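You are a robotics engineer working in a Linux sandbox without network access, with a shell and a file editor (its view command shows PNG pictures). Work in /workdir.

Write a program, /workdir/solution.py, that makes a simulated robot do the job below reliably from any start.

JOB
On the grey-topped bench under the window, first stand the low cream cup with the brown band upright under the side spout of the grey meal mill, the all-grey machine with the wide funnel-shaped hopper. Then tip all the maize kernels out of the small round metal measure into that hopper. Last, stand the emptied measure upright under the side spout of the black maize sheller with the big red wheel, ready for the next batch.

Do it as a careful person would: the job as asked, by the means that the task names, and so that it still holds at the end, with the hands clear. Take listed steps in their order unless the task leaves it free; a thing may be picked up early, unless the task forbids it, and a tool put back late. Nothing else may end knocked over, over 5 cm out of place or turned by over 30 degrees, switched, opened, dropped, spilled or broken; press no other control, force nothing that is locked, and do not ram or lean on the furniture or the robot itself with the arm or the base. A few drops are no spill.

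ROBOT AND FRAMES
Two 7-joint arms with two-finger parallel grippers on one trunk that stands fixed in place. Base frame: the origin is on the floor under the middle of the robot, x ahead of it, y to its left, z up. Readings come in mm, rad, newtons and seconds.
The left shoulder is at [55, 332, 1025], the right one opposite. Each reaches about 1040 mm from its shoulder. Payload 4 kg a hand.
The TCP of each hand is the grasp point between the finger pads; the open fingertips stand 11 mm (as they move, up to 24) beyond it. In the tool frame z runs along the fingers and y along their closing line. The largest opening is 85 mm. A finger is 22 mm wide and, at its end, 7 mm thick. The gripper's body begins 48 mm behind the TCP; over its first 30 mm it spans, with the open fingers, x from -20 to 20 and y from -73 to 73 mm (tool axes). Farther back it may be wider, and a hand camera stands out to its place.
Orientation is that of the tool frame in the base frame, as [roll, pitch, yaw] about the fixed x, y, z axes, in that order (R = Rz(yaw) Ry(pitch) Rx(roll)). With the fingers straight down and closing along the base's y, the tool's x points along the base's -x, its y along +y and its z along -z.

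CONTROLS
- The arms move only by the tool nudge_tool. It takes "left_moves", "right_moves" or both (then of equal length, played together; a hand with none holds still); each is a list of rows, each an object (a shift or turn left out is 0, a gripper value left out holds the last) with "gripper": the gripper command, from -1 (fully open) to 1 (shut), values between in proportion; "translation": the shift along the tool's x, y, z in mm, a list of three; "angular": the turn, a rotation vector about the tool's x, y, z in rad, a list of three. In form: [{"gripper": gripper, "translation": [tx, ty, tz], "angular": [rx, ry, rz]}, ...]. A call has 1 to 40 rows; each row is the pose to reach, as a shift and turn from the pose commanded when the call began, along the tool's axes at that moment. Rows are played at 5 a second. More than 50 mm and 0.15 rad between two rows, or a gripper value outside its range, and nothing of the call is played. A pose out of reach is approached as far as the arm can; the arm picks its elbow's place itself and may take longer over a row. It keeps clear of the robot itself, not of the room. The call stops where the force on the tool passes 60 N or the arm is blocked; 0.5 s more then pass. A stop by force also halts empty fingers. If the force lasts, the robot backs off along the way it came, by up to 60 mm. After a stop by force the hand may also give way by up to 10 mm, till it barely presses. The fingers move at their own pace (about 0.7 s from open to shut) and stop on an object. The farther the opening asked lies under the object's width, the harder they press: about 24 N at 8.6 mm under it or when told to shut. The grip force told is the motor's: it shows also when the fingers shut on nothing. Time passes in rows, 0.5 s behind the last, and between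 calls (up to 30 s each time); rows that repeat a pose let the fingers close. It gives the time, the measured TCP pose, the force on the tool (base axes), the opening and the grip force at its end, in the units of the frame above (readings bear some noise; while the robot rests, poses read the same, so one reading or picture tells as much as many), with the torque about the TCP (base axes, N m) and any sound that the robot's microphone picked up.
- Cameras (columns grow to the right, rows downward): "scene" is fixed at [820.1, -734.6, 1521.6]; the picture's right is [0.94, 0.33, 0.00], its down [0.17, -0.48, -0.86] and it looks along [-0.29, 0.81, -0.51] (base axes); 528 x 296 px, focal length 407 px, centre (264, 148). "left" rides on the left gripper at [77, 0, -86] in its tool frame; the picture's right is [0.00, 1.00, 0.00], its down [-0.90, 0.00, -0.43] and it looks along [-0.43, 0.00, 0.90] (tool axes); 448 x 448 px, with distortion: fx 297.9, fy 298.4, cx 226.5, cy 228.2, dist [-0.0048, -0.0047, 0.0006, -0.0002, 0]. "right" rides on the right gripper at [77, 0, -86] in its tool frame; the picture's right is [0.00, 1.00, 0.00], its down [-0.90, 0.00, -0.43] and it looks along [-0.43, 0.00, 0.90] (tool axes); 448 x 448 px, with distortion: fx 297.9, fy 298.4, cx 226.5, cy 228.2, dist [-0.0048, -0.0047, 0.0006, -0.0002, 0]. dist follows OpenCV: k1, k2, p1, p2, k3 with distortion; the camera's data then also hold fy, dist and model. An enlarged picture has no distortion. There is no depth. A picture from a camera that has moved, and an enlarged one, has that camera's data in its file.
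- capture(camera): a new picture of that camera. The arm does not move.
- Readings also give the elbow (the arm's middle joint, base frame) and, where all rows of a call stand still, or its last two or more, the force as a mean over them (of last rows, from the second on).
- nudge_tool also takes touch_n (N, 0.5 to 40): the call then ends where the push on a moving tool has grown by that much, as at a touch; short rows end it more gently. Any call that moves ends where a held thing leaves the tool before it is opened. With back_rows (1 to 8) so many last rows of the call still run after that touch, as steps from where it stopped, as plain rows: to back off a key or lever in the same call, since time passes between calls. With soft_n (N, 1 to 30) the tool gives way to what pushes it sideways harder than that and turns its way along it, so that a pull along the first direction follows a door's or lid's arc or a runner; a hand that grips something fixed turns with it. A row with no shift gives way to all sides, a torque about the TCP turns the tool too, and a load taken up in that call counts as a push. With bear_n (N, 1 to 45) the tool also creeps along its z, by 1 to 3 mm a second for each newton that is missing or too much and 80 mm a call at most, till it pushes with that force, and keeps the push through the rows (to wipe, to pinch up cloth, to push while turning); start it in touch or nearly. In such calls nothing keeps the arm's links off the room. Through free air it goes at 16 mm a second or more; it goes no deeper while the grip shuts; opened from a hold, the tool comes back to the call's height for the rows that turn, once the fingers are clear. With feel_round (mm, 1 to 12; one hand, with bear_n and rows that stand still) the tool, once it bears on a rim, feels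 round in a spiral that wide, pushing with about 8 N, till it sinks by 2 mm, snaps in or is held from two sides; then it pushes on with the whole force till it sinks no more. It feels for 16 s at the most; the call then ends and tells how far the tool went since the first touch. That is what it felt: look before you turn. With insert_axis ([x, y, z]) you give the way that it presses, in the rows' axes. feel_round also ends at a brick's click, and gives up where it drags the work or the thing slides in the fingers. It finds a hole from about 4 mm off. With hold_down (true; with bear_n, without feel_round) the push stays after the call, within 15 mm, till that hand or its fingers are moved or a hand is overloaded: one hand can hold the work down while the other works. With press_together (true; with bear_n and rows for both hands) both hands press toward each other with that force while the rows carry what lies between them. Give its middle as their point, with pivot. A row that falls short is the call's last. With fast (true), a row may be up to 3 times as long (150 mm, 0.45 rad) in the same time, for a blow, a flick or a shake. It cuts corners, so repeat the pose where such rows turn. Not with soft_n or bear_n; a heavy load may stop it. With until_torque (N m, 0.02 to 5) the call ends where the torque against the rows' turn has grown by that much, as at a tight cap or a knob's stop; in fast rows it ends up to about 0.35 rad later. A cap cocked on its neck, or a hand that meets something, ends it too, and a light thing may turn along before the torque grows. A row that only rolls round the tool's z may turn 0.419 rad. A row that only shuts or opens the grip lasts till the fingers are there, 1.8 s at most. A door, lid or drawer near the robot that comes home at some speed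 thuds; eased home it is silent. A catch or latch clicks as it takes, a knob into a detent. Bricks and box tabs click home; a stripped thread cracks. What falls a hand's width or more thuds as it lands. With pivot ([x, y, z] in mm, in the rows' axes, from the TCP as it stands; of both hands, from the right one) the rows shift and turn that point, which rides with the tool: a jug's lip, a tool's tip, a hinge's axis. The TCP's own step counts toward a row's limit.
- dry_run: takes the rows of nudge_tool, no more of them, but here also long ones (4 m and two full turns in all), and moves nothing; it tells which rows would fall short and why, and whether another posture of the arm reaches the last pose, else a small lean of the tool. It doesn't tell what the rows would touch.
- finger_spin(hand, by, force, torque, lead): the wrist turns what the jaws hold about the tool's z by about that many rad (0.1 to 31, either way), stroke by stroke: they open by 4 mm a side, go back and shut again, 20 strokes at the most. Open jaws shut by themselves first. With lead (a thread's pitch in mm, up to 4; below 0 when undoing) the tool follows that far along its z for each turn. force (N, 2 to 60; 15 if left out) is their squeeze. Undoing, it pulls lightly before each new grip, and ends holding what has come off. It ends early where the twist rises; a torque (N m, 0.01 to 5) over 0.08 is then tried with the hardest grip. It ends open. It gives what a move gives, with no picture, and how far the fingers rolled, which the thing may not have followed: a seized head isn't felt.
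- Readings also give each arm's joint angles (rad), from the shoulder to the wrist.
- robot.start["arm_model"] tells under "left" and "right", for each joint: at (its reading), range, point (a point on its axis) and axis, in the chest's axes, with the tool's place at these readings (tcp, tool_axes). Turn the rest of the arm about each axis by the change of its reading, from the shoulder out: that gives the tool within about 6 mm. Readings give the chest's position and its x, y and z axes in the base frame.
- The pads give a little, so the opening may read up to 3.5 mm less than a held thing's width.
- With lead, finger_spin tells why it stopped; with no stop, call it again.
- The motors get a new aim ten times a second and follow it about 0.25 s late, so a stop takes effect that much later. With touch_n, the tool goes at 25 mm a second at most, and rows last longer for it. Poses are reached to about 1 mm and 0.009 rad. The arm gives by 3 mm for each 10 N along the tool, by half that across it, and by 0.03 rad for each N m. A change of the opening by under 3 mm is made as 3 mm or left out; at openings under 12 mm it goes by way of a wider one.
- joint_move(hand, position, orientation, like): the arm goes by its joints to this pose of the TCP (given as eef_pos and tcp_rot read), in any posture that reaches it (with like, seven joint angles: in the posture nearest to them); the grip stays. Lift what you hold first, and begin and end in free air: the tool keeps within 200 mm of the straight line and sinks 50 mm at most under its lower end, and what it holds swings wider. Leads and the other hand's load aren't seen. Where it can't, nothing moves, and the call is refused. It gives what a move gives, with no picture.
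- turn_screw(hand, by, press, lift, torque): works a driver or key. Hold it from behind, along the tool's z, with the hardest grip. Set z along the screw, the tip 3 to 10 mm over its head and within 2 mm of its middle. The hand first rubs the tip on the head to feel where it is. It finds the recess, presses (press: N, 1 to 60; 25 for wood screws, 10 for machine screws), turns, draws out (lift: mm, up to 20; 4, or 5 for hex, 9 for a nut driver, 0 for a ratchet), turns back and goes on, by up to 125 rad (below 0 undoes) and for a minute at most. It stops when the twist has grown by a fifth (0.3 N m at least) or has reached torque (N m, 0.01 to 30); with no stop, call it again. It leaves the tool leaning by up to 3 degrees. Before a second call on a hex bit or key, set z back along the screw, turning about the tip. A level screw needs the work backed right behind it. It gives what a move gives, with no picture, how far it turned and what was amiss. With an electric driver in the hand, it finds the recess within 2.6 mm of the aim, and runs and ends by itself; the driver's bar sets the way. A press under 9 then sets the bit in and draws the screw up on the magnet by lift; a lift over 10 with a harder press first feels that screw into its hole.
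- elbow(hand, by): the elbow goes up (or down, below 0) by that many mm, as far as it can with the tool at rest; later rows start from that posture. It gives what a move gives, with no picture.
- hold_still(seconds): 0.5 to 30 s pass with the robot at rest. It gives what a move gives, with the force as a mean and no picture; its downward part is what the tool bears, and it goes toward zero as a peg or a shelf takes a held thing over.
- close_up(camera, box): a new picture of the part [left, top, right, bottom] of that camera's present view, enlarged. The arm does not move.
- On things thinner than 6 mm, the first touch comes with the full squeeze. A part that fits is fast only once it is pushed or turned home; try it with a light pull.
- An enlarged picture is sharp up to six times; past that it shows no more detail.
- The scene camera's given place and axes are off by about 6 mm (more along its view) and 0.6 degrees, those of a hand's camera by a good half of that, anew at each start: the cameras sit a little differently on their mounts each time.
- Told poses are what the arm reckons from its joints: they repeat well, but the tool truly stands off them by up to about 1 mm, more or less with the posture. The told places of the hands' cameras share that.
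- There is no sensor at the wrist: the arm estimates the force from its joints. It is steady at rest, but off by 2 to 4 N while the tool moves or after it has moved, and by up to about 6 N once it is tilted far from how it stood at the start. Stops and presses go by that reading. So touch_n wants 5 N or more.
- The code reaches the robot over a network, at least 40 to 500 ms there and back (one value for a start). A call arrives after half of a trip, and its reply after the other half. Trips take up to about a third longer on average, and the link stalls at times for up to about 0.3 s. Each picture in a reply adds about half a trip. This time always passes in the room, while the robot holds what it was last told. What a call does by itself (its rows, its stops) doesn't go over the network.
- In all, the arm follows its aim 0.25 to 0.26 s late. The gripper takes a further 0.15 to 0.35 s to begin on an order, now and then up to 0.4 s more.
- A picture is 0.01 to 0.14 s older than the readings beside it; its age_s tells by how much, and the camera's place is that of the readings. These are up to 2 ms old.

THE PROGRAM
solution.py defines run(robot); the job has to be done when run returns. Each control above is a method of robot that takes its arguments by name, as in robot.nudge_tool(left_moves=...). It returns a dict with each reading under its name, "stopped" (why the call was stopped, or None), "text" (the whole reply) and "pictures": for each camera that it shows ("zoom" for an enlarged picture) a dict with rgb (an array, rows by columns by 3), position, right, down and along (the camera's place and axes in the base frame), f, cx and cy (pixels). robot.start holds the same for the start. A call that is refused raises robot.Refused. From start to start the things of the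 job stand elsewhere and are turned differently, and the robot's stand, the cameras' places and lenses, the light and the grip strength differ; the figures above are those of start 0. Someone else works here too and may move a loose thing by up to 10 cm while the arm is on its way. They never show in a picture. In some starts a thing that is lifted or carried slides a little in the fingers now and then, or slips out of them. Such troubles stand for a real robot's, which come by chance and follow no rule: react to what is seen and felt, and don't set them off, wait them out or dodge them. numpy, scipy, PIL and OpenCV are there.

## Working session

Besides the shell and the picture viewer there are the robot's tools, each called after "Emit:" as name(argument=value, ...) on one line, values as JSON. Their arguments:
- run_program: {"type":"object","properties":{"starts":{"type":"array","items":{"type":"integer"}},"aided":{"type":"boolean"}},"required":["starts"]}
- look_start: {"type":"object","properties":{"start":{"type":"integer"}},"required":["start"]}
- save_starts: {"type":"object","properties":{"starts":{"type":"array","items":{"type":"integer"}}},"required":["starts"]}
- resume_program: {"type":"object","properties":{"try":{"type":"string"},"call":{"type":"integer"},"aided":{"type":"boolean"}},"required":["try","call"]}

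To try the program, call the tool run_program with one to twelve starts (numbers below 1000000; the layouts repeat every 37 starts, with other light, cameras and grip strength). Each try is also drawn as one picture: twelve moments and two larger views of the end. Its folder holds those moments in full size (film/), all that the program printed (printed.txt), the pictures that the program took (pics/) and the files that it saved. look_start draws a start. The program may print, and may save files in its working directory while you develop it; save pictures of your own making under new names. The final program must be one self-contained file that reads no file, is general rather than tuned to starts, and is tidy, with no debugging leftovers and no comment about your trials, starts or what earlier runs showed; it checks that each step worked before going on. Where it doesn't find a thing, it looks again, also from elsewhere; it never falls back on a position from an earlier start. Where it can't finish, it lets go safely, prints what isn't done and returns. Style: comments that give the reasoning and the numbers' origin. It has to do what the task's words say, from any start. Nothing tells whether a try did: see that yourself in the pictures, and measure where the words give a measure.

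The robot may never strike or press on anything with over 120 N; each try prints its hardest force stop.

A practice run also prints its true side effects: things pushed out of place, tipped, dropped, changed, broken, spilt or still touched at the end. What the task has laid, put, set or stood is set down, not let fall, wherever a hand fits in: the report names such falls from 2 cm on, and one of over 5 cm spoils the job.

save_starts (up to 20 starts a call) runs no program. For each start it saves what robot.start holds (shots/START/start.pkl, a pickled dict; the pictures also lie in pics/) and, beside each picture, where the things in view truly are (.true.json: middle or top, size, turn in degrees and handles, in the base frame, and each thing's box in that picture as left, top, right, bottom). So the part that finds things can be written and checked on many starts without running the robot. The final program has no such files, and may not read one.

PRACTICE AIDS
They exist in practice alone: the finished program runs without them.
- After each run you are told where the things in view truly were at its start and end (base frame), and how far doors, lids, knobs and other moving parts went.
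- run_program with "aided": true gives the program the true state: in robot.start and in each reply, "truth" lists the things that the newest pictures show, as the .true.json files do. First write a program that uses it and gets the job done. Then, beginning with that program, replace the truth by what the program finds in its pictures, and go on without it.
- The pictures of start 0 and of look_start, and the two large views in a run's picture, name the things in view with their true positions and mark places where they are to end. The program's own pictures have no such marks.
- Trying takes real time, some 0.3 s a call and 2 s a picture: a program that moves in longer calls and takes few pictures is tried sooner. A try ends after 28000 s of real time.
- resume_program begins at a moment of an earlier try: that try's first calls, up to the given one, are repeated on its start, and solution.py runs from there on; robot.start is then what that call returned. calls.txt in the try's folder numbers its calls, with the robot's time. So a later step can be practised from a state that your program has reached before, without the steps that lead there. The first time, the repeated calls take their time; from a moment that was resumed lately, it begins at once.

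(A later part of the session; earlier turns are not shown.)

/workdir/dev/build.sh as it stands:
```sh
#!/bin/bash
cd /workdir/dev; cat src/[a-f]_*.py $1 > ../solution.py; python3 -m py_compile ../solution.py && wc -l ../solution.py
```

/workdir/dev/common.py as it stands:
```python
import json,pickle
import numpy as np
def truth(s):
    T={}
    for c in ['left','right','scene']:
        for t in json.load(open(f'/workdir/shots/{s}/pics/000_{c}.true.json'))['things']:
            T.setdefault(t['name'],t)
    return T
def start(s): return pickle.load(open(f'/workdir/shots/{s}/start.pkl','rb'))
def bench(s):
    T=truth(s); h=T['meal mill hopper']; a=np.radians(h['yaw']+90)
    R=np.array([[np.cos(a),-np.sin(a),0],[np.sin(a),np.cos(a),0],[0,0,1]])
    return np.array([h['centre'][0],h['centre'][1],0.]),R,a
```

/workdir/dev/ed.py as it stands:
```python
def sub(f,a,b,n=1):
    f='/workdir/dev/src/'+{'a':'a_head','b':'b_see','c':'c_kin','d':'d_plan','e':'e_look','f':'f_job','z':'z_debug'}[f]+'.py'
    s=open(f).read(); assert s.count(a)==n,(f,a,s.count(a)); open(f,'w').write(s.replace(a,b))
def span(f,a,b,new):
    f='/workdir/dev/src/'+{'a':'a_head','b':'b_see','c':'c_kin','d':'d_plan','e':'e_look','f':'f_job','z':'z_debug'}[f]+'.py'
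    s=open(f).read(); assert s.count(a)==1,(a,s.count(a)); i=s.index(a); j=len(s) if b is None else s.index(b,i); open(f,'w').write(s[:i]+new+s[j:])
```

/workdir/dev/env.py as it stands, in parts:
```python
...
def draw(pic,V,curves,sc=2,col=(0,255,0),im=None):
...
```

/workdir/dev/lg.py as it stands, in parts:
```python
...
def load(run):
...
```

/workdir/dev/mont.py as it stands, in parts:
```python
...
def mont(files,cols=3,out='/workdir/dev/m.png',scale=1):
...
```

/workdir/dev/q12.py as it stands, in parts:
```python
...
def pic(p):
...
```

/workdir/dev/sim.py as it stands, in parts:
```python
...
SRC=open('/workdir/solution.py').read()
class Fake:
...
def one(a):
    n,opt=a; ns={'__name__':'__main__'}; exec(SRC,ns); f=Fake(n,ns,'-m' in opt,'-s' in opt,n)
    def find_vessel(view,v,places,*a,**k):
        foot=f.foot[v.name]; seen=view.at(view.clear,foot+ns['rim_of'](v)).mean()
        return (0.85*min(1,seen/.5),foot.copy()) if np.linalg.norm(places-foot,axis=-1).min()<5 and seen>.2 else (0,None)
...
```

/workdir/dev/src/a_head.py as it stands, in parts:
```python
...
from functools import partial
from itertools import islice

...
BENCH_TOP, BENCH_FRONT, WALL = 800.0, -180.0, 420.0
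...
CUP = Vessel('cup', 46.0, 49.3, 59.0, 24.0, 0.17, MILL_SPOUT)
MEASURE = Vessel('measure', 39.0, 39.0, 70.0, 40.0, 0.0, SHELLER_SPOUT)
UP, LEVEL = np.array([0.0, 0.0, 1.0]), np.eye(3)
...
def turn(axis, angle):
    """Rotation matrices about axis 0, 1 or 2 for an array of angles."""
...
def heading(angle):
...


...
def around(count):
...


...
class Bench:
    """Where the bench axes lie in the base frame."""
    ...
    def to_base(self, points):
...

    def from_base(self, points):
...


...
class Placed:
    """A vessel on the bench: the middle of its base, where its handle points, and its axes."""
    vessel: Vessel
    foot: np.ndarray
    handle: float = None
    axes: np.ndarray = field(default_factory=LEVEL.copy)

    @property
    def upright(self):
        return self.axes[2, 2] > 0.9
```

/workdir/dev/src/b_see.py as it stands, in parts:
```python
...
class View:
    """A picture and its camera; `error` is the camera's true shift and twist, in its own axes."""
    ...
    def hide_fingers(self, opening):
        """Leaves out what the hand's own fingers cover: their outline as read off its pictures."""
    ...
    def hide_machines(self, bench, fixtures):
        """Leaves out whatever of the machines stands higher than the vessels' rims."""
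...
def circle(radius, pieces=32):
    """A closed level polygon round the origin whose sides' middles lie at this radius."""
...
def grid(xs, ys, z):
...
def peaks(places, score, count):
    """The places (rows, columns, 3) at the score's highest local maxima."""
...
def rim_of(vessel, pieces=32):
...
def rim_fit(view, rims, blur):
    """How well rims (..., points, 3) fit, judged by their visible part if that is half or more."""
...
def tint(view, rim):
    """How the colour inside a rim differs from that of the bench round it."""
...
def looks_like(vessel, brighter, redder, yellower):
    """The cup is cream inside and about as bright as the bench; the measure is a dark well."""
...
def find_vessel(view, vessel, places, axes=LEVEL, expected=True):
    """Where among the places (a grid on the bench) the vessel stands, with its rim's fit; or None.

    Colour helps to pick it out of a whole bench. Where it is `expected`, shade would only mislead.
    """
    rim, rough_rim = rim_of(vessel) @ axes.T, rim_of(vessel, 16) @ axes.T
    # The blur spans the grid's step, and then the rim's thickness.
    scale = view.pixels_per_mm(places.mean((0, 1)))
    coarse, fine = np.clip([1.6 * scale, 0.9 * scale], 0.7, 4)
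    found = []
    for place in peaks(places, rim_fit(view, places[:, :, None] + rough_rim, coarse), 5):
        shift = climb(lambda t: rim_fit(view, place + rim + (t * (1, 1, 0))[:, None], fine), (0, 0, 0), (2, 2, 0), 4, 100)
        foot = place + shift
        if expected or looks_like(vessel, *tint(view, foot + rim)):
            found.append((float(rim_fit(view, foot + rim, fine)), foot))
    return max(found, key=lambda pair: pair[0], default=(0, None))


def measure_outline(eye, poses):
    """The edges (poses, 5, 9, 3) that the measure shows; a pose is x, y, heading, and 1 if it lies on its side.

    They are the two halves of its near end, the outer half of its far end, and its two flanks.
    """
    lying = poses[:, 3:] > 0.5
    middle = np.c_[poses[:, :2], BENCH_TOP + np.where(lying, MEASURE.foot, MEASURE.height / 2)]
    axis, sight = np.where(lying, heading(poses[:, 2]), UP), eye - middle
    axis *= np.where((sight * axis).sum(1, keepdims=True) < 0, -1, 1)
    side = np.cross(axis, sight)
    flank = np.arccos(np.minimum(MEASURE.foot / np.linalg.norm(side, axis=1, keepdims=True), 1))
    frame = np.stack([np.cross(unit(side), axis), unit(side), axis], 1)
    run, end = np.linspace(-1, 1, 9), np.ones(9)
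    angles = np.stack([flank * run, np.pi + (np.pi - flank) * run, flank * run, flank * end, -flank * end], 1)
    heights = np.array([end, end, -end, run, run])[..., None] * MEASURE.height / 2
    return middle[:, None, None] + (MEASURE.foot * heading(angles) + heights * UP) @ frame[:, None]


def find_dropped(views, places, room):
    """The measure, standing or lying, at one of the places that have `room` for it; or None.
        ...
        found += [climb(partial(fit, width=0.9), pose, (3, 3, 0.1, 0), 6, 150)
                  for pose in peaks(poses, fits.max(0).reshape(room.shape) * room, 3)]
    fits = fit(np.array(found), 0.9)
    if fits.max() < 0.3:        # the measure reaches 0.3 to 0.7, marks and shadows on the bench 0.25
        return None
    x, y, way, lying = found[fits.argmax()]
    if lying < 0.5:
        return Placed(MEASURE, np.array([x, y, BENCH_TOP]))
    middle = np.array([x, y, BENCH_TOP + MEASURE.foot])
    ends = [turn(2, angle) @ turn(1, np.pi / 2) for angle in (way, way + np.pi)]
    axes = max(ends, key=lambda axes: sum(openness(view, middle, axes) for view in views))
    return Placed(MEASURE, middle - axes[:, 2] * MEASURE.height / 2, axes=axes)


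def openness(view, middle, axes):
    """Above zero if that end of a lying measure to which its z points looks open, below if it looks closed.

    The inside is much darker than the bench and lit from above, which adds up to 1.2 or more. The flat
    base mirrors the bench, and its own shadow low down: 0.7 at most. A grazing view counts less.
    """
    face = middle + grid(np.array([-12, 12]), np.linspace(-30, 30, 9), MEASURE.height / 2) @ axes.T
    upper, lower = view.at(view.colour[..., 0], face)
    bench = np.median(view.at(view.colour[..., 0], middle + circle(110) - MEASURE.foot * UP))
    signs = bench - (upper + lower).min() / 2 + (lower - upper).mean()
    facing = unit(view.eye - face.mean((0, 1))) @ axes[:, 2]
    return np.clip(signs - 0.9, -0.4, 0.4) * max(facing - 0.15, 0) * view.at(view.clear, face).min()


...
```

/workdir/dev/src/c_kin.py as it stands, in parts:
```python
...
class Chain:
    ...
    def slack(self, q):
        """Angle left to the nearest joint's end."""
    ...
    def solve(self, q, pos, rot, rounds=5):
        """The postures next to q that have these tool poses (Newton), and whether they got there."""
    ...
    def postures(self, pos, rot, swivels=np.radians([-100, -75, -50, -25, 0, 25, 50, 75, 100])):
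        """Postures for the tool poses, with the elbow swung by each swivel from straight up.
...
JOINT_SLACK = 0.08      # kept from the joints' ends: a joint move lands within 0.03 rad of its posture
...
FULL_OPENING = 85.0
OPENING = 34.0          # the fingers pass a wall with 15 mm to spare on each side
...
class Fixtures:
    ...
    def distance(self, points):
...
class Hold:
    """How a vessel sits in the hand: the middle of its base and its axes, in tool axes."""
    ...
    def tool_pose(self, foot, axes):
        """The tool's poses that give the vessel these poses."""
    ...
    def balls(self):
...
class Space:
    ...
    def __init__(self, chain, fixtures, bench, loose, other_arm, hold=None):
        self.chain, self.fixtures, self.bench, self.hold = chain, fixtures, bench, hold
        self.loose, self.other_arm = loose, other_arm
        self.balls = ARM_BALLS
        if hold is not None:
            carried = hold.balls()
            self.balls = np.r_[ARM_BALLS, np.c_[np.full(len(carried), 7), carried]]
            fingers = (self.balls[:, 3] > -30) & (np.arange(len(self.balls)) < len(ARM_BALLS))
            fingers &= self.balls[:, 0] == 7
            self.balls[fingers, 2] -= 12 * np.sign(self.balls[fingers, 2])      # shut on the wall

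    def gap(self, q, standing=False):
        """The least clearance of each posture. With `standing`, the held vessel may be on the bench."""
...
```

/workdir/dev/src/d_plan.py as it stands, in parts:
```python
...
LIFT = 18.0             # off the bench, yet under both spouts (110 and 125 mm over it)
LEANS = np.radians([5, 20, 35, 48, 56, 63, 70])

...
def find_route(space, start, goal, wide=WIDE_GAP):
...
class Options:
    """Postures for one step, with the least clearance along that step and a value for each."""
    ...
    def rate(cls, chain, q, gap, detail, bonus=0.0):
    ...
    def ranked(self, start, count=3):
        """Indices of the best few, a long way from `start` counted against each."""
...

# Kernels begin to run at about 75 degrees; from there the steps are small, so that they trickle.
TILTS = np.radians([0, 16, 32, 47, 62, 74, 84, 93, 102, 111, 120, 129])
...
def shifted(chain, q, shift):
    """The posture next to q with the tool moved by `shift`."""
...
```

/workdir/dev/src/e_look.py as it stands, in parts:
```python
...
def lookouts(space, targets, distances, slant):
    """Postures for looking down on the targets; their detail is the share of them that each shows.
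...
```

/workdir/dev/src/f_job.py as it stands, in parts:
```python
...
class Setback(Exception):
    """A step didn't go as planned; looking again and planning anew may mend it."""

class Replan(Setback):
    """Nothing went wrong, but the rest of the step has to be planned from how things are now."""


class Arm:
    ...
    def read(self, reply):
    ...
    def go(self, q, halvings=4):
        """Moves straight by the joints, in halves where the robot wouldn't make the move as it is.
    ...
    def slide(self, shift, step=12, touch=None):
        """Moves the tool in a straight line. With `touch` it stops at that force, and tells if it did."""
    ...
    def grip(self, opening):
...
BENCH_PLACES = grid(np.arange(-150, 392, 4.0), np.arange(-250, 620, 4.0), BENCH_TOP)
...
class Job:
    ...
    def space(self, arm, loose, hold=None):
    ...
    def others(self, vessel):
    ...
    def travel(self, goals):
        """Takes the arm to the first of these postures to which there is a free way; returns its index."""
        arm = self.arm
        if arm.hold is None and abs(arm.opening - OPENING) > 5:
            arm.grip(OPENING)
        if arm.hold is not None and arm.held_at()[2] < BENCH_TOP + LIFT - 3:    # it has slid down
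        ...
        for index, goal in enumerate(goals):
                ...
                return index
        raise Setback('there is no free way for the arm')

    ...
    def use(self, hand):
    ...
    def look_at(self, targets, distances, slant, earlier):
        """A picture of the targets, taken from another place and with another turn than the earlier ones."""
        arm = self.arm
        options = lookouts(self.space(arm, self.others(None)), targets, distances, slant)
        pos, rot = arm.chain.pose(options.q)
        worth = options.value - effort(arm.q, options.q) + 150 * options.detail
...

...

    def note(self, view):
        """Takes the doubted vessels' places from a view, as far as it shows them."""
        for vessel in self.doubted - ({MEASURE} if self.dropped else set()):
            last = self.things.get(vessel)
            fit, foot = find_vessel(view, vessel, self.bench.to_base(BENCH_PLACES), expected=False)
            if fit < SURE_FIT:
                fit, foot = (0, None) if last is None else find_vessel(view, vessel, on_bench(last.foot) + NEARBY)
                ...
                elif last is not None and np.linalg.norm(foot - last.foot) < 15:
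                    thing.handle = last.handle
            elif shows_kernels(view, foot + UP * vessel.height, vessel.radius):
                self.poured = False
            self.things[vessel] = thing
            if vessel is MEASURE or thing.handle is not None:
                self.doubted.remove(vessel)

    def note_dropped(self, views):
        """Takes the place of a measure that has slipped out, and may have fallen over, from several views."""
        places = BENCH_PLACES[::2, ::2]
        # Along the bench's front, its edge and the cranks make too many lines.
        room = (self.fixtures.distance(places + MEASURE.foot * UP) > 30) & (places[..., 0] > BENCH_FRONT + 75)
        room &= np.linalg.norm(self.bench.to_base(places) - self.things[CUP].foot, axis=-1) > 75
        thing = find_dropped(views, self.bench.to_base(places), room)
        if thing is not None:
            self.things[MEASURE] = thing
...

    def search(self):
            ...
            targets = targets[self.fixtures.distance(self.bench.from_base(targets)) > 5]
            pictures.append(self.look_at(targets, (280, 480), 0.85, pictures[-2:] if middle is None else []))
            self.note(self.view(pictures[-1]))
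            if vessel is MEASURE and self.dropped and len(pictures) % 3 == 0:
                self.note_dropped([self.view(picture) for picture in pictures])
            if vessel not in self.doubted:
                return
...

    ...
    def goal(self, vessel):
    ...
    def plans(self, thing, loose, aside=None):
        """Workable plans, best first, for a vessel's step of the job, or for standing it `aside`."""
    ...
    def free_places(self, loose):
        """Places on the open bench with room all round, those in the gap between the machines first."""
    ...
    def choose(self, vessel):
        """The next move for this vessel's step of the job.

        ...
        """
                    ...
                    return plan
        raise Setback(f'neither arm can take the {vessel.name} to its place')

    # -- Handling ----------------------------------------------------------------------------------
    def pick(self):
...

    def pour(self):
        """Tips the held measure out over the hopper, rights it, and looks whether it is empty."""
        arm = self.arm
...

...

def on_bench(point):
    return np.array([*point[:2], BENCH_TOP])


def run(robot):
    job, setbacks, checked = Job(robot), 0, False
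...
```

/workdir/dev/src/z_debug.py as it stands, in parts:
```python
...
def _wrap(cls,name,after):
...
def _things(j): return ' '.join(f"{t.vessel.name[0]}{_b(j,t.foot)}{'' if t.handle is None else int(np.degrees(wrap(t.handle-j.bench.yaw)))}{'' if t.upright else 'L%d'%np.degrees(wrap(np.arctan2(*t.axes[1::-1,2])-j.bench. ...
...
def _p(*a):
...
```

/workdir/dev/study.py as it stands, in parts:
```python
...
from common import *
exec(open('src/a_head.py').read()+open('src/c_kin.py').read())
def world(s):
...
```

Emit:
run_program(starts=[1,9,6])

```text
start 1: the program ran to its end; ended at 423 s after 247 calls; force stops 0; side effects: none; picture: runs/022_start1/film.png
truly, at the start (base frame, mm): cider cup middle [856.0, 285.0, 829.0], turned 76.0 degrees; meal mill cup spot top [650.0, 32.0, 800.0], turned -90.0 degrees; maize measure middle [726.0, 395.0, 835.0], turned 82.0 degrees; meal mill hopper middle [650.0, 150.0, 1029.0], turned -90.0 degrees; sheller cup spot top [650.0, 400.0, 800.0], turned -90.0 degrees; sheller crank middle [588.0, 540.0, 945.0], turned to -0.0 degrees (shut 0.0, open 360.0); meal mill crank middle [545.0, 150.0, 875.0], turned to 0.0 degrees (shut 0.0, open 360.0); sausage filler crank middle [528.0, -150.0, 862.0], turned to 0.0 degrees (shut 0.0, open 360.0); egg middle [528.0, -610.0, 824.0], turned -13.0 degrees
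truly, at the end (base frame, mm): cider cup middle [646.0, 42.0, 829.0], turned 125.0 degrees; meal mill cup spot top [650.0, 32.0, 800.0], turned -90.0 degrees; maize measure middle [653.0, 401.0, 835.0], turned 100.0 degrees; meal mill hopper middle [650.0, 150.0, 1029.0], turned -90.0 degrees; sheller cup spot top [650.0, 400.0, 800.0], turned -90.0 degrees; sheller crank middle [588.0, 540.0, 945.0], turned to -0.0 degrees (shut 0.0, open 360.0); meal mill crank middle [545.0, 150.0, 875.0], turned to 0.0 degrees (shut 0.0, open 360.0); sausage filler crank middle [528.0, -150.0, 862.0], turned to 0.0 degrees (shut 0.0, open 360.0); egg middle [528.0, -610.0, 824.0], turned -13.0 degrees
truly, parts that move: sheller crank turns from 0 (shut) to 360 (open) degrees: -0 at the start, -0 to -0 on the way, -0 at the end; meal mill crank turns from 0 (shut) to 360 (open) degrees: 0 at the start, 0 to 0 on the way, 0 at the end; sausage filler crank turns from 0 (shut) to 360 (open) degrees: 0 at the start, 0 to 0 on the way, 0 at the end; store second window turns from 0 (shut) to 40 (open) degrees: 0 at the start, 0 to 0 on the way, 0 at the end
Setback: laid down.
Setback: there is no free way for the arm.
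Setback: there is no free way for the arm.
Setback: there is no free way for the arm.
Setback: there is no free way for the arm.
Setback: there is no free way for the arm.
Setback: there is no free way for the arm.
Setback: neither arm can take the measure to its place.
The job is done.

start 9: the program ran to its end; ended at 264 s after 165 calls; force stops 0; side effects: none; picture: runs/022_start9/film.png
truly, at the start (base frame, mm): cider cup middle [763.0, 60.0, 829.0], turned -40.0 degrees; meal mill cup spot top [650.0, -168.0, 800.0], turned -90.0 degrees; maize measure middle [967.0, 88.0, 835.0], turned -71.0 degrees; meal mill hopper middle [650.0, -50.0, 1029.0], turned -90.0 degrees; sheller cup spot top [650.0, 200.0, 800.0], turned -90.0 degrees; sheller crank middle [588.0, 340.0, 945.0], turned to -0.0 degrees (shut 0.0, open 360.0); sausage filler crank middle [528.0, -350.0, 862.0], turned to 0.0 degrees (shut 0.0, open 360.0); meal mill crank middle [545.0, -50.0, 875.0], turned to 0.0 degrees (shut 0.0, open 360.0)
truly, at the end (base frame, mm): cider cup middle [661.0, -174.0, 829.0], turned -25.0 degrees; meal mill cup spot top [650.0, -168.0, 800.0], turned -90.0 degrees; maize measure middle [652.0, 201.0, 835.0], turned -25.0 degrees; meal mill hopper middle [650.0, -50.0, 1029.0], turned -90.0 degrees; sheller cup spot top [650.0, 200.0, 800.0], turned -90.0 degrees; sheller crank middle [588.0, 340.0, 945.0], turned to -0.0 degrees (shut 0.0, open 360.0); sausage filler crank middle [528.0, -350.0, 862.0], turned to 0.0 degrees (shut 0.0, open 360.0); meal mill crank middle [545.0, -50.0, 875.0], turned to 0.0 degrees (shut 0.0, open 360.0)
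truly, parts that move: sheller crank turns from 0 (shut) to 360 (open) degrees: -0 at the start, -0 to -0 on the way, -0 at the end; sausage filler crank turns from 0 (shut) to 360 (open) degrees: 0 at the start, 0 to 0 on the way, 0 at the end; meal mill crank turns from 0 (shut) to 360 (open) degrees: 0 at the start, 0 to 0 on the way, 0 at the end
Setback: laid down.
The job is done.

start 6: the program ran to its end; ended at 281 s after 159 calls; force stops 0; side effects: none; picture: runs/022_start6/film.png
truly, at the start (base frame, mm): cider cup middle [821.0, -499.0, 829.0], turned -24.0 degrees; meal mill cup spot top [482.0, -437.0, 800.0], turned -135.0 degrees; maize measure middle [816.0, -287.0, 835.0], turned 68.0 degrees; meal mill hopper middle [566.0, -354.0, 1029.0], turned -135.0 degrees; sheller cup spot top [742.0, -177.0, 800.0], turned -135.0 degrees; meal mill crank middle [491.0, -279.0, 875.0], turned to 0.0 degrees (shut 0.0, open 360.0); sausage filler crank middle [267.0, -479.0, 862.0], turned to 0.0 degrees (shut 0.0, open 360.0)
truly, at the end (base frame, mm): cider cup middle [481.0, -443.0, 829.0], turned -89.0 degrees; meal mill cup spot top [482.0, -437.0, 800.0], turned -135.0 degrees; maize measure middle [744.0, -176.0, 835.0], turned -45.0 degrees; meal mill hopper middle [566.0, -354.0, 1029.0], turned -135.0 degrees; meal mill crank middle [491.0, -279.0, 875.0], turned to 0.0 degrees (shut 0.0, open 360.0); sausage filler crank middle [267.0, -479.0, 862.0], turned to 0.0 degrees (shut 0.0, open 360.0)
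truly, parts that move: meal mill crank turns from 0 (shut) to 360 (open) degrees: 0 at the start, 0 to 0 on the way, 0 at the end; sausage filler crank turns from 0 (shut) to 360 (open) degrees: 0 at the start, 0 to 0 on the way, 0 at the end; sheller crank turns from 0 (shut) to 360 (open) degrees: -0 at the start, -0 to -0 on the way, -0 at the end; store first window turns from 0 (shut) to 40 (open) degrees: 0 at the start, 0 to 0 on the way, 0 at the end; separator milk cock turns from 0 (shut) to 30 (open) degrees: -0 at the start, -0 to -0 on the way, -0 at the end
Setback: laid down.
The job is done.
```

```bash
cd /workdir/runs; for r in 022_start1 022_start9 022_start6; do echo == $r; sed -n '/LAID/,$p' $r/dbg.txt | cut -c1-100; done; cd ../dev; python3 lg.py ../runs/022*
```

```text
== 022_start1
 184 LAID at [170, -5] -96
 191 SETBACK laid down
 223 search c[3,-119]132 m[184,25]L-116
 223 choose measure right lean 56 to [0, 250] val 37 3s
 238 SETBACK there is no free way for the arm
 238 SETBACK there is no free way for the arm
 238 SETBACK there is no free way for the arm
 238 SETBACK there is no free way for the arm
 238 SETBACK there is no free way for the arm
 238 SETBACK there is no free way for the arm
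 256 survey right c[5,-117]133 m[185,27]L-116?
 290 search c[5,-117]133 m[187,26]L-116
 290 choose measure right lean 56 to [0, 250] val 37 2s
 317     w 9.7 > 7.2 z 366
 317   hold [6 1 8] bite 21
 317 SETBACK replan
 328     w 6.8 > 5.8 z 49
 329   hold [ 6  1 12] bite 18
 332     w 5.8 > 2.9 z 17
 332   hold [-5 -2 14] bite 10
 332 SETBACK replan
 340 placed c[5,-117]133 m[5,250]
 352 search c[6,-120]126 m[12,-120]
 352 SETBACK neither arm can take the measure to its place
 381 search c[6,-120]126 m[9,253]
 399 search c[6,-119]123 m[9,253]?
 408 search c[6,-119]123 m[9,252]
== 022_start9
 157 LAID at [235, -5] 101
 164 SETBACK laid down
 195 search c[-3,-119]-24 m[240,3]L126
 195 choose measure left lean 56 to [0, 250] val 44 2s
 228   hold [-1 -2  3] bite 17
 234 placed c[-3,-119]-24 m[1,251]
 253 search c[-9,-120]-24 m[-3,246]
== 022_start6
 162 LAID at [170, 190] -42
 169 SETBACK laid down
 201 search m[203,235]L-101 c[-3,-118]-43
 201 choose measure right lean 63 to [0, 250] val 42 4s
 228     w 8.2 > 7.4 z 205
 242 placed m[2,252] c[-3,-118]-43
 256 search m[2,252]? c[-4,-116]-44
 264 search m[0,251] c[-4,-116]-44
```

```bash
cd /workdir/dev; grep capture ../runs/022_start1/calls.txt | tail -12 | awk '{printf "%s %s  ",$1,$2}'; cat > q20.py <<'E'
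from q18 import *
run='../runs/022_start1'; L=load(run); B=Bench(*L[-1]['bench']); PL=B.to_base(grid(np.arange(-150,392,4.),np.arange(-250,620,4.),BENCH_TOP)); ims=[]
for p in sorted(glob.glob(run+'/pics/*.png'))[-7:]:
    P=pic(p); V=View(P); V.hide_fingers(85); V.hide_machines(B,FX); o=[]; im=None
    for v in (CUP,MEASURE):
        f,x=find_vessel(V,v,PL,expected=False)
        if x is not None: o+=[v.name,round(f,2),B.from_base(x)[:2].round(),tint(V,x+rim_of(v))]; im=draw(P,V,[x+rim_of(v)],1,im=im)
    print(p[-13:],*o)
    if im is not None: ims.append(im)
mont(ims[:3],3)
E
python3 q20.py
```

```text
185 317.3  192 329.1  195 332.2  198 334.4  203 340.6  207 347.3  211 352.1  216 367.7  223 381.5  230 392.0  235 399.1  241 407.9  242_right.png cup 0.64 [  -0. -118.] [-0.07  0.04  0.14] measure 0.78 [ -2. 246.] [-0.7   0.02  0.02]
247_right.png cup 0.74 [  -1. -120.] [-0.12  0.08  0.18] measure 0.7 [   4. -120.] [-0.16  0.12  0.22]
253_right.png cup 0.78 [  -0. -112.] [-0.06  0.02  0.17] measure 0.61 [255. 296.] [-0.39  0.27  0.58]
260_right.png cup 0.66 [  -0. -127.] [-0.2   0.13  0.22] measure 0.8 [ -0. 236.] [-0.5   0.01 -0.  ]
268_right.png cup 0.67 [   1. -119.] [-0.06  0.02  0.13] measure 0.72 [ -0. 246.] [-0.68  0.03  0.02]
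273_right.png cup 0.72 [  -2. -117.] [-0.05  0.09  0.18] measure 0.44 [-34. 173.] [-0.47  0.01  0.02]
280_right.png measure 0.84 [  8. 243.] [-0.75  0.04  0.03]
```

View /workdir/dev/m.png

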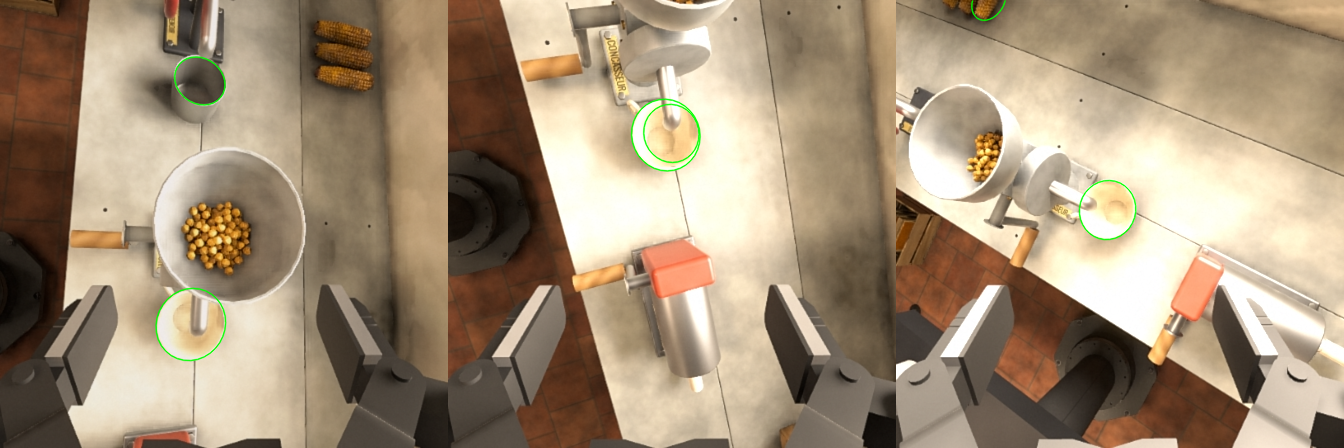

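```bash
cd /workdir/dev; cat > e1.py <<'E'
from ed import *
span('b','def find_vessel(','    rim, rough_rim','''def find_vessel(view, vessel, places, axes=LEVEL, room=None):
    """Where among the places (a grid on the bench) the vessel stands, with its rim's fit; or None.

    To search a whole bench, give the places that have `room` for it. Only then does its colour count:
    where the vessel is expected anyway, shade would mislead.
    """
''')
sub('b','''    found = []
    for place in peaks(places, rim_fit(view, places[:, :, None] + rough_rim, coarse), 5):
''','''    fits, found = rim_fit(view, places[:, :, None] + rough_rim, coarse), []
    for place in peaks(places, fits if room is None else np.where(room, fits, -1), 5):
''')
sub('b',"        if expected or looks_like(","        if room is None or looks_like(")
sub('f','''    def note(self, view):
        """Takes the doubted vessels' places from a view, as far as it shows them."""
        for vessel in self.doubted - ({MEASURE} if self.dropped else set()):
            last = self.things.get(vessel)
            fit, foot = find_vessel(view, vessel, self.bench.to_base(BENCH_PLACES), expected=False)
''','''    def room_for(self, vessel):
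        """Which of the bench's places are free for it. Shade inside the cup can pass for the measure."""
        room = self.fixtures.distance(BENCH_PLACES + 30 * UP) > 25
        if vessel is MEASURE and CUP in self.things:
            room &= np.linalg.norm(self.bench.to_base(BENCH_PLACES) - self.things[CUP].foot, axis=-1) > 65
        return room

    def note(self, view):
        """Takes the doubted vessels' places from a view, as far as it shows them."""
        for vessel in (CUP,) if self.dropped else (CUP, MEASURE):
            if vessel not in self.doubted:
                continue
            last = self.things.get(vessel)
            fit, foot = find_vessel(view, vessel, self.bench.to_base(BENCH_PLACES), room=self.room_for(vessel))
''')
sub('f','''                    thing.handle = last.handle
''','''                    thing.handle = last.handle
                if MEASURE in self.things and np.linalg.norm(foot - self.things[MEASURE].foot) < 40:
                    del self.things[MEASURE]
                    self.doubted.add(MEASURE)
''')
span('f','''        places = BENCH_PLACES[::2, ::2]
''','''        if thing is not None:''','''        # Along the bench's front, its edge and the cranks make too many lines.
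        room = self.room_for(MEASURE) & (BENCH_PLACES[..., 0] > BENCH_FRONT + 75)
        thing = find_dropped(views, self.bench.to_base(BENCH_PLACES[::2, ::2]), room[::2, ::2])
''')
E
python3 e1.py; ./build.sh; cat > q21.py <<'E'
from sim import *
def one(a):
    n,hand=a
    ns={'__name__':'__main__'}; exec(SRC,ns); f=Fake(n,ns,0,0,n); J=ns['Job'](f); J.bench=f.B; o=[]
    C,M=ns['CUP'],ns['MEASURE']; J.things[C]=ns['Placed'](C,f.foot['cup'],f.handle); J.things[M]=ns['Placed'](M,f.foot['measure'])
    J.arms['left' if hand=='right' else 'right'].camera_error=np.zeros(6); J.arm=arm=J.arms[hand]; UP=ns['UP']
    front = [(-180, v, 800) for v in (100, 250)]
    T = f.B.to_base(np.r_[ns['HOPPER_RIM'][::4] + 5 * UP, ns['INLET_RIM'][::4] + 5 * UP, ns['OPEN_STRETCH'], front])
    sp=J.space(arm,J.others(None))
    for k in range(2):
        op=ns['lookouts'](sp,T,(480,620),0.45); worth=op.value-ns['effort'](arm.q,op.q)+150*op.detail; t=time.time()
        o.append(f'n{len(op.q)} '+' '.join(f"{'ok' if ns['find_route'](sp,arm.q,op.q[i]) else 'NO'}(g{op.gap[i]:.0f} s{op.detail[i]:.1f} d{np.abs(op.q[i]-arm.q).max():.1f})" for i in ns['unlike'](worth,op.q,3))+f' {time.time()-t:.0f}s')
    return f'{n} {hand} {f.B.x:.0f},{f.B.y:.0f},{np.degrees(f.B.yaw):.0f} '+' | '.join(o)
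if __name__=='__main__':
  for l in Pool(2).imap(one,[(1,'right'),(4,'left'),(9,'right'),(0,'left'),(0,'right'),(6,'left')]): print(l,flush=True)
E
time python3 q21.py
```

```text
1579 ../solution.py
1 right 650,150,0 n17 ok(g50 s0.8 d2.2) ok(g50 s0.8 d2.3) ok(g50 s0.8 d2.8) 0s | n0  0s
4 left 566,-354,-45 n0  0s | n0  0s
9 right 650,-50,0 n199 ok(g55 s0.9 d1.7) ok(g59 s0.9 d1.8) ok(g60 s0.9 d1.9) 0s | n153 ok(g63 s0.9 d1.5) ok(g58 s0.9 d1.6) ok(g65 s0.9 d1.7) 0s
0 left 650,150,0 n688 ok(g71 s1.0 d2.3) ok(g75 s1.0 d2.1) ok(g64 s1.0 d2.5) 0s | n786 ok(g71 s1.0 d2.1) ok(g64 s1.0 d2.3) ok(g75 s1.0 d2.0) 0s
0 right 650,150,0 n17 ok(g51 s0.8 d2.2) ok(g50 s0.8 d2.3) ok(g51 s0.8 d2.8) 0s | n0  0s
6 left 566,-354,-45 n0  0s | n0  0s
real	0m10.755s
user	0m20.479s
sys	0m0.244s
```

```bash
cd /workdir/dev; sed -i "s/for k in range(2):/for k in (0.7,0.95):/; s/(480,620),0.45)/(480,620),k)/" q21.py; python3 q21.py
```

```text
1 right 650,150,0 n413 ok(g51 s0.9 d2.0) ok(g52 s0.9 d2.6) ok(g56 s0.9 d2.5) 0s | n1346 ok(g50 s1.0 d1.9) ok(g53 s1.0 d2.3) ok(g50 s1.0 d2.7) 0s
4 left 566,-354,-45 n315 ok(g62 s0.9 d1.8) ok(g55 s0.9 d1.9) ok(g64 s0.9 d1.9) 0s | n1012 ok(g56 s0.9 d2.0) ok(g64 s0.9 d2.2) ok(g66 s0.9 d2.4) 0s
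9 right 650,-50,0 n1101 ok(g55 s0.9 d2.1) ok(g63 s0.9 d2.2) ok(g59 s0.9 d1.4) 0s | n2253 ok(g55 s1.0 d2.5) ok(g50 s1.0 d2.8) ok(g55 s1.0 d2.2) 0s
0 left 650,150,0 n1872 ok(g59 s0.9 d0.6) ok(g64 s1.0 d1.5) ok(g69 s0.9 d0.8) 0s | n2431 ok(g53 s1.0 d1.9) ok(g50 s1.0 d2.0) ok(g63 s1.0 d1.9) 0s
0 right 650,150,0 n413 ok(g52 s0.9 d2.0) ok(g52 s0.9 d2.6) ok(g56 s0.9 d2.5) 0s | n1362 ok(g50 s1.0 d1.9) ok(g54 s1.0 d2.3) ok(g51 s1.0 d2.7) 0s
6 left 566,-354,-45 n315 ok(g55 s0.9 d1.8) ok(g62 s0.9 d1.8) ok(g64 s0.9 d2.0) 0s | n1012 ok(g56 s0.9 d2.1) ok(g64 s0.9 d2.3) ok(g66 s0.9 d2.5) 0s
```

```bash
cd /workdir/dev; cat > e1.py <<'E'
from ed import *
sub('f','''class Replan(Setback):''','''class NoWay(Setback):
    """The arm can't get there."""


class Replan(Setback):''')
sub('f',"raise Setback('there is no free way for the arm')","raise NoWay('there is no free way for the arm')")
sub('f','''        options = lookouts(self.space(arm, self.others(None)), targets, distances, slant)
''','''        for widened in np.linspace(slant, 0.95, 3):     # near the end of its reach, an arm has to look aslant
            options = lookouts(self.space(arm, self.others(None)), targets, distances, widened)
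            if len(options.q) > 100:
                break
''')
sub('f','''            pictures.append(self.look_at(targets, (280, 480), 0.85, pictures[-2:] if middle is None else []))
''','''            try:
                pictures.append(self.look_at(targets, (280, 480), 0.85, pictures[-2:] if middle is None else []))
            except NoWay:
                continue
''')
# the measure laid another way round
sub('b','''    middle = np.array([x, y, BENCH_TOP + MEASURE.foot])
    ends = [turn(2, angle) @ turn(1, np.pi / 2) for angle in (way, way + np.pi)]
    axes = max(ends, key=lambda axes: sum(openness(view, middle, axes) for view in views))
    return Placed(MEASURE, middle - axes[:, 2] * MEASURE.height / 2, axes=axes)
''','''    return max((lying_measure((x, y), angle) for angle in (way, way + np.pi)),
               key=lambda thing: sum(openness(view, thing) for view in views))
''')
sub('b','''def openness(view, middle, axes):
    """Above zero if that end of a lying measure to which its z points looks open, below if it looks closed.
''','''def openness(view, thing):
    """Above zero if what is taken for a lying measure's mouth looks open, below if it looks closed.
''')
sub('b','''    face = middle + grid(np.array([-12, 12]), np.linspace(-30, 30, 9), MEASURE.height / 2) @ axes.T
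''','''    face = thing.foot + grid(np.array([-12, 12]), np.linspace(-30, 30, 9), MEASURE.height) @ thing.axes.T
''')
sub('b','middle + circle(110) - MEASURE.foot * UP','on_bench(thing.foot) + circle(120)')
sub('b','face.mean((0, 1))) @ axes[:, 2]','face.mean((0, 1))) @ thing.axes[:, 2]')
sub('b','''    lying = poses[:, 3:] > 0.5
''','''    lying = poses[:, 3:] > 0.5
''')
sub('f','''def on_bench(point):
    return np.array([*point[:2], BENCH_TOP])


''','')
sub('a','''        return self.axes[2, 2] > 0.9

''','''        return self.axes[2, 2] > 0.9


def on_bench(point):
    return np.array([*point[:2], BENCH_TOP])


def lying_measure(middle, way):
    """The measure on its side with its mouth pointing this way; its own x then points down."""
    foot = on_bench(middle) + MEASURE.foot * UP - heading(way) * MEASURE.height / 2
    return Placed(MEASURE, foot, axes=turn(2, way) @ turn(1, np.pi / 2))

''')
s=open('src/c_kin.py').read()
s+='''

def clasp(lean):
    """The hold across a lying measure, from above and behind its base; `lean` is as in a pinch, but obtuse.

    It leaves the open fingers only 2.5 mm a side, but a lying measure rolls into their middle.
    """
    rot = turn(1, -lean) @ np.diag([1.0, -1, -1])
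    return Hold(MEASURE, -rot.T @ (-4, 0, 18), rot.T)       # near the base, to keep its edge off the palm
'''
open('src/c_kin.py','w').write(s)
sub('d','''# Kernels begin to run''','''def clasp_options(laden, thing):
    """Postures for clasping the lying measure, each with room to come straight down on it from HOVER."""
    chain = laden.chain
    pos, rot = laden.hold.tool_pose(thing.foot[None], thing.axes[None])
    q, index = chain.postures(pos, rot)
    above, reached = chain.solve(q, pos + HOVER * UP, rot)
    # The wide open fingers stand out 15 mm farther than the balls.
    gap = np.minimum(laden.gap(q, standing=True), laden.gap(above)) - 15
    return Options.rate(chain, q, np.where(reached & (chain.slack(above) > JOINT_SLACK), gap, -np.inf), index)


# Kernels begin to run''')
sub('d','''LEANS = np''','''HOVER = 75.0            # from a clasp up to where the fingers are well over the lying measure
LEANS = np''')
sub('f','''        raise Setback(f'neither arm can take the {vessel.name} to its place')
''','''        if not thing.upright:
            self.turn_round(thing, [other])
            raise Replan
        raise Setback(f'neither arm can take the {vessel.name} to its place')

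    def turnings(self, thing, loose):
        """Ways to lay the lying measure where its wall can be pinched: the hand, and the postures to pass."""
        for place, way in product(self.free_places(loose)[:6], around(8)):
            laid_as = lying_measure(place, way)
            for (hand, arm), lean in product(self.arms.items(), np.radians([100, 120, 140])):
                laden = self.space(arm, loose, clasp(lean))
                ends = [clasp_options(laden, each) for each in (thing, laid_as)]
                if all(len(end.q) for end in ends):
                    first = ends[0].q[ends[0].ranked(arm.q)[0]]
                    last = ends[1].q[ends[1].ranked(first)[0]]
                    first, last = (shifted(arm.chain, q, HOVER * UP) for q in (first, last))
                    route = find_route(laden, first, last)
                    if route is not None and any(self.plans(laid_as, loose)):
                        yield hand, first, route, laid_as
''')
sub('f','''    def pour(self):
''','''    def turn_round(self, thing, loose):
        """Lays a fallen measure, whose mouth no hand can get at, another way round."""
        for hand, above, route, laid_as in self.turnings(thing, loose):
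            self.use(hand)
            self.travel([above])
            arm = self.arm
            self.doubted.add(MEASURE)
            arm.grip(FULL_OPENING)
            try:
                if arm.slide(-HOVER * UP, step=4, touch=10):
                    raise Setback('the fingers did not pass round the lying measure')
                arm.grip(0)
                arm.slide(HOVER * UP)
                for q in route:
                    arm.go(q)
                self.things[MEASURE] = laid_as
                arm.slide(-(HOVER + 5) * UP, step=4, touch=6)
            finally:
                arm.grip(FULL_OPENING)
                arm.slide(HOVER * UP, touch=20)
            return
        raise Setback('neither arm can take the fallen measure')

    def pour(self):
''')
sub('a','from itertools import islice','from itertools import islice, product')
E
python3 e1.py; ./build.sh; cat > q19.py <<'E'
from sim import *
def one(n):
    ns={'__name__':'__main__'}; exec(SRC,ns); f=Fake(n,ns,0,0,n); g=type('G',(),ns); J=ns['Job'](f); J.bench=f.B; J.poured=True; rng=np.random.default_rng(n); o=[]
    C,M=ns['CUP'],ns['MEASURE']; J.things[C]=ns['Placed'](C,J.goal(C),f.B.yaw)
    def tr(t,l):
        t0=time.time()
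        for h,a,r,la in J.turnings(t,l): o.append(f'T{h[0]}{len(r)} {time.time()-t0:.0f}s'); return
        o.append(f'NONE {time.time()-t0:.0f}s')
    J.turn_round=tr
    for k in range(4):
        while 1:
            p=np.array([rng.uniform(-60,330),rng.uniform(-150,330),840])
            if J.fixtures.distance(p)>55 and np.hypot(p[0],p[1]+118)>110: break
        w=rng.uniform(-np.pi,np.pi); J.things[M]=ns['lying_measure'](f.B.to_base(p),w+f.B.yaw)
        try: pl=J.choose(M)
        except ns['Replan'] as e: o.append(f'({p[0]:.0f},{p[1]:.0f},{np.degrees(w):.0f})')
    return f'{n} '+' '.join(o)
for l in Pool(2).imap(one,range(0,37,3)): print(l,flush=True)
E
time python3 q19.py
```

```text
1583 ../solution.pyTraceback (most recent call last):
  File "/workdir/dev/e1.py", line 46, in <module>
    sub('a','''        return self.axes[2, 2] > 0.9
    ~~~^^^^^^^^^^^^^^^^^^^^^^^^^^^^^^^^^^^^^^^^^^^^
    
    
    ...<11 lines>...
    
    
    ''')
    ^^^^
  File "/workdir/dev/ed.py", line 3, in sub
    s=open(f).read(); assert s.count(a)==n,(f,a,s.count(a)); open(f,'w').write(s.replace(a,b))
                             ^^^^^^^^^^^^^
AssertionError: ('/workdir/dev/src/a_head.py', '        return self.axes[2, 2] > 0.9\n\n', 0)
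multiprocessing.pool.RemoteTraceback: 
"""
Traceback (most recent call last):
  File "/workdir/dev/q19.py", line 14, in one
    w=rng.uniform(-np.pi,np.pi); J.things[M]=ns['lying_measure'](f.B.to_base(p),w+f.B.yaw)
                                             ~~^^^^^^^^^^^^^^^^^
KeyError: 'lying_measure'
"""

The above exception was the direct cause of the following exception:

Traceback (most recent call last):
  File "/workdir/dev/q19.py", line 18, in <module>
    for l in Pool(2).imap(one,range(0,37,3)): print(l,flush=True)
             ~~~~~~~~~~~~^^^^^^^^^^^^^^^^^^^
KeyError: 'lying_measure'

real	0m3.560s
user	0m6.525s
sys	0m0.168s
```

```bash
cd /workdir/dev; python3 - <<'E'
s=open('e1.py').read(); i=s.index("sub('a','''        return self.axes[2, 2] > 0.9")
s='from ed import *\n'+s[i:].replace("""> 0.9

''','''""","""> 0.9
''','''""",1).replace("""turn(1, np.pi / 2))

''')""","""turn(1, np.pi / 2))
''')""",1)
exec(s)
E
./build.sh; time python3 q19.py
```

```text
1655 ../solution.py
0 NONE 2s (177,200,16)
3 NONE 2s (142,57,31)
6 
9 NONE 2s (279,-12,37) NONE 2s (129,-119,-178)
12 NONE 2s (275,-149,15) NONE 2s (103,68,-11)
15 
18 NONE 2s (160,159,28) NONE 2s (-50,204,62)
21 NONE 2s (245,141,76) NONE 2s (22,260,72)
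24 NONE 2s (164,93,23) NONE 2s (100,303,-169)
27 
30 NONE 2s (-24,134,102)
33 NONE 2s (141,-34,-162)
36 NONE 2s (45,215,151) NONE 2s (187,-140,-14)
real	1m44.804s
user	3m13.139s
sys	0m0.312s
```

```bash
cd /workdir/dev; cat > e1.py <<'E'
from ed import *
sub('c',"""            self.balls[fingers, 2] -= 12 * np.sign(self.balls[fingers, 2])      # shut on the wall
""","""            self.balls[fingers, 2] += (hold.opening - OPENING) / 2 * np.sign(self.balls[fingers, 2])
""")
sub('c','''    axes: np.ndarray
    handle: float = None
''','''    axes: np.ndarray
    handle: float = None
    opening: float = 10.0       # of the fingers, when shut on a curved wall
''')
sub('c',"    return Hold(MEASURE, -rot.T @ (-4, 0, 18), rot.T)       # near the base, to keep its edge off the palm\n","""    pos = np.array([-4, 0, 18])     # near the base, whose edge then stays off the palm
    return Hold(MEASURE, -rot.T @ pos, rot.T, opening=FULL_OPENING)
""")
sub('d',"""    # The wide open fingers stand out 15 mm farther than the balls.
    gap = np.minimum(laden.gap(q, standing=True), laden.gap(above)) - 15
""","""    gap = np.minimum(laden.gap(q, standing=True), laden.gap(above))
""")
E
python3 e1.py; ./build.sh; time python3 q19.py
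```

```text
1656 ../solution.py
0 Tl3 4s (177,200,16)
3 NONE 2s (142,57,31)
6 
9 NONE 2s (279,-12,37) NONE 2s (129,-119,-178)
12 NONE 2s (275,-149,15) NONE 2s (103,68,-11)
15 
18 Tr3 4s (160,159,28) Tr5 5s (-50,204,62)
21 NONE 2s (245,141,76) NONE 2s (22,260,72)
24 NONE 2s (164,93,23) NONE 2s (100,303,-169)
27 
30 NONE 2s (-24,134,102)
33 NONE 2s (141,-34,-162)
36 Tl5 1s (45,215,151) Tl2 2s (187,-140,-14)
real	1m46.356s
user	3m24.061s
sys	0m0.286s
```

```bash
cd /workdir/dev; cat > q22.py <<'E'
from sim import *
for n,p,w in((3,(142,57),31),(9,(279,-12),37),(9,(129,-119),-178),(12,(275,-149),15),(12,(103,68),-11),(21,(245,141),76),(24,(164,93),23),(33,(141,-34),-162)):
    ns={'__name__':'__main__'}; exec(SRC,ns); f=Fake(n,ns,0,0,n); J=ns['Job'](f); J.bench=f.B
    C,M=ns['CUP'],ns['MEASURE']; J.things[C]=ns['Placed'](C,J.goal(C),f.B.yaw); t=ns['lying_measure'](f.B.to_base((*p,840)),np.radians(w)+f.B.yaw); o=[]
    for h,arm in J.arms.items():
        for lean in (80,100,110,120,140):
          r=[]
          for roll in (0,):
            H=ns['clasp'](np.radians(lean)); sp=J.space(arm,[J.things[C]],H)
            q,i=arm.chain.postures(*H.tool_pose(np.tile(t.foot,(5,1)),t.axes@ns['turn'](2,np.radians([0,-15,15,-30,30]))))
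            g=sp.gap(q,standing=True) if len(q) else np.zeros(0)
            r=[f'{g[i==k].max():.0f}' if (i==k).any() else '-' for k in range(5)]
          if set(r)!={'-'}: o.append(f"{h[0]}{lean}:"+','.join(r))
    print(n,p,w,*o)
E
python3 q22.py
```

```text
3 (142, 57) 31 l140:-,-,-,-51,- r80:19,8,8,-13,-2 r100:-9,-10,8,-2,-2 r110:-45,-42,-15,-8,-2 r120:-51,-58,-32,-24,-1 r140:-58,-66,-50,-51,-35
9 (279, -12) 37 r120:-,-10,-,-58,- r140:24,4,12,-35,1
9 (129, -119) -178 r80:7,8,-12,-2,-
12 (275, -149) 15 l140:-,-,-,-7,- r120:21,9,9,-,- r140:24,12,12,-7,1
12 (103, 68) -11 l100:-15,7,-55,-2,-54 l110:-20,-1,-58,-2,-64 l120:-12,-2,-50,-1,-58 l140:-9,5,-30,1,-50 r100:-,-,-55,-,-54 r110:-,-,-58,-,-64 r120:-12,-,-50,-,-58 r140:-9,5,-30,-,-50
21 (245, 141) 76 l80:-,-,-,-2,- l100:-,-,-,-2,- r120:-,-,-,-53,- r140:-,-,-,-6,-
24 (164, 93) 23 l100:-,8,-,-2,- l110:-24,3,-,-2,- l120:-51,-27,-,-1,- l140:-57,-31,-58,1,- r110:-24,-,-23,-,-2 r120:-51,-27,-58,-1,-14 r140:-57,-31,-58,1,-49
33 (141, -34) -162 l80:-8,8,-16,-,-21 l100:-,-,8,-,-2 l110:-,-,-,-,-2
```

```bash
cd /workdir/dev; cat > e1.py <<'E'
from ed import *
span('c','def clasp(lean):',None,'''def clasp(lean):
    """The hold across the measure's middle, with the fingers `lean` away from pointing at its base.

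    It leaves the open fingers only 2.5 mm a side, which will do for a lying measure: that rolls between them.
    """
    rot = turn(1, -lean) @ np.diag([1.0, -1, -1])
    pos = np.array([-4, 0, max(35 + 45 * np.cos(lean), 18)])        # the end nearer to the palm stays off it
    return Hold(MEASURE, -rot.T @ pos, rot.T, opening=FULL_OPENING)
''')
span('d','def clasp_options(','# Kernels begin','''def clasp_options(laden, thing):
    """Postures HOVER above a clasp of the lying measure, from which the hand can come down along its x."""
    chain, axes = laden.chain, thing.axes @ turn(2, np.radians([-15, 0, 15]))
    pos, rot = laden.hold.tool_pose(thing.foot, axes)
    q, index = chain.postures(pos, rot)
    above, reached = chain.solve(q, (pos - HOVER * axes[:, :, 0])[index], rot[index])
    gap = np.minimum(laden.gap(q, standing=True), laden.gap(above))
    return Options.rate(chain, above, np.where(reached & (chain.slack(above) > JOINT_SLACK), gap, -np.inf), index)


''')
span('f','    def turnings(','    # -- Handling','''    def turnings(self, thing, loose):
        """Ways to lay the lying measure where its wall can be pinched: hand, hold, postures and result."""
        for (hand, arm), lean in product(self.arms.items(), np.radians([100, 85, 120, 70, 140])):
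            laden = self.space(arm, loose, clasp(lean))
            picks = clasp_options(laden, thing)
            for i, place, way in product(picks.ranked(arm.q, 1), self.free_places(loose), around(12)):
                result = lying_measure(place, way)
                lays = clasp_options(laden, result)
                if len(lays.q) and any(self.plans(result, loose)):
                    route = find_route(laden, picks.q[i], lays.q[lays.ranked(picks.q[i])[0]])
                    if route is not None:
                        yield hand, laden.hold, [picks.q[i], *route], result

''')
span('f','    def turn_round(','    def pour(','''    def turn_round(self, thing, loose):
        """Lays a fallen measure, whose mouth no hand can get at, another way round."""
        for hand, hold, route, result in self.turnings(thing, loose):
            self.use(hand)
            self.travel(route[:1])
            self.doubted.add(MEASURE)
            arm, down = self.arm, HOVER * hold.axes[:, 0]
            arm.grip(FULL_OPENING)
            try:
                if arm.slide(arm.rot @ down, step=4, touch=10):
                    raise Setback('the fingers did not pass round the lying measure')
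                arm.grip(0)
                arm.slide(arm.rot @ -down)
                for q in route[1:]:
                    arm.go(q)
                self.things[MEASURE] = result
                arm.slide(arm.rot @ down - 5 * UP, step=4, touch=6)
            finally:
                arm.grip(FULL_OPENING)
                arm.slide(arm.rot @ -down, touch=20)
            return
        raise Setback('neither arm can take the fallen measure')

''')
E
python3 e1.py; ./build.sh; sed -i 's/for h,a,r,la in J/for h,a,r,la in J/' q19.py; time timeout 570 python3 q19.py
```

```text
1654 ../solution.py
0 Tl4 3s (177,200,16)
3 Tr3 2s (142,57,31)
6 
9 Tr6 2s (279,-12,37) Tr6 4s (129,-119,-178)
12 Tr3 5s (275,-149,15) Tl3 2s (103,68,-11)
15 
18 Tr4 2s (160,159,28) Tl6 2s (-50,204,62)
21 NONE 0s (245,141,76) NONE 0s (22,260,72)
24 Tl5 2s (164,93,23) NONE 0s (100,303,-169)
27 
30 Tl5 1s (-24,134,102)
33 NONE 0s (141,-34,-162)
36 Tl6 2s (45,215,151) Tl3 1s (187,-140,-14)
real	1m44.105s
user	3m13.638s
sys	0m0.362s
```

```bash
cd /workdir/dev; cat >> src/y_lay.py <<'E'
_choose=Job.choose; _turned=[]
def _choose2(self,v):
    t=self.things[v]
    if not t.upright and not _turned and any(self.turnings(t,self.others(v))):
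        _turned.append(1); self.turn_round(t,self.others(v)); raise Replan
    return _choose(self,v)
Job.choose=_choose2
E
cat >> src/z_debug.py <<'E'
_wrap(Job,'turn_round',lambda s,a,r,t:_p('turned',s.arm.hand,_things(s)))
E
./build.sh src/z_debug.py; timeout 500 python3 sim.py -s -m 3 12; ./build.sh "src/z_debug.py src/y_lay.py"
```

```text
1702 ../solution.py
3  cpu22 T207 z[95, 367] r 57 41; SLIP cup [129.  -3. 800.]; Setback: the cup has slipped out of the fingers.; r 63 54; meas r 63 66; MOVED measure [ 48. 202. 800.]; Setback: the measure is no longer where it stood.; meas r 63 68
12  cpu26 T255 z[289, 367] l 57 32; SLIP cup [137. 249. 800.]; Setback: the cup has slipped out of the fingers.; l 57 34; meas l 56 57; MOVED measure [171. 517. 800.]; Setback: the measure is no longer where it stood.; meas l 56 61
1731 ../solution.py
```

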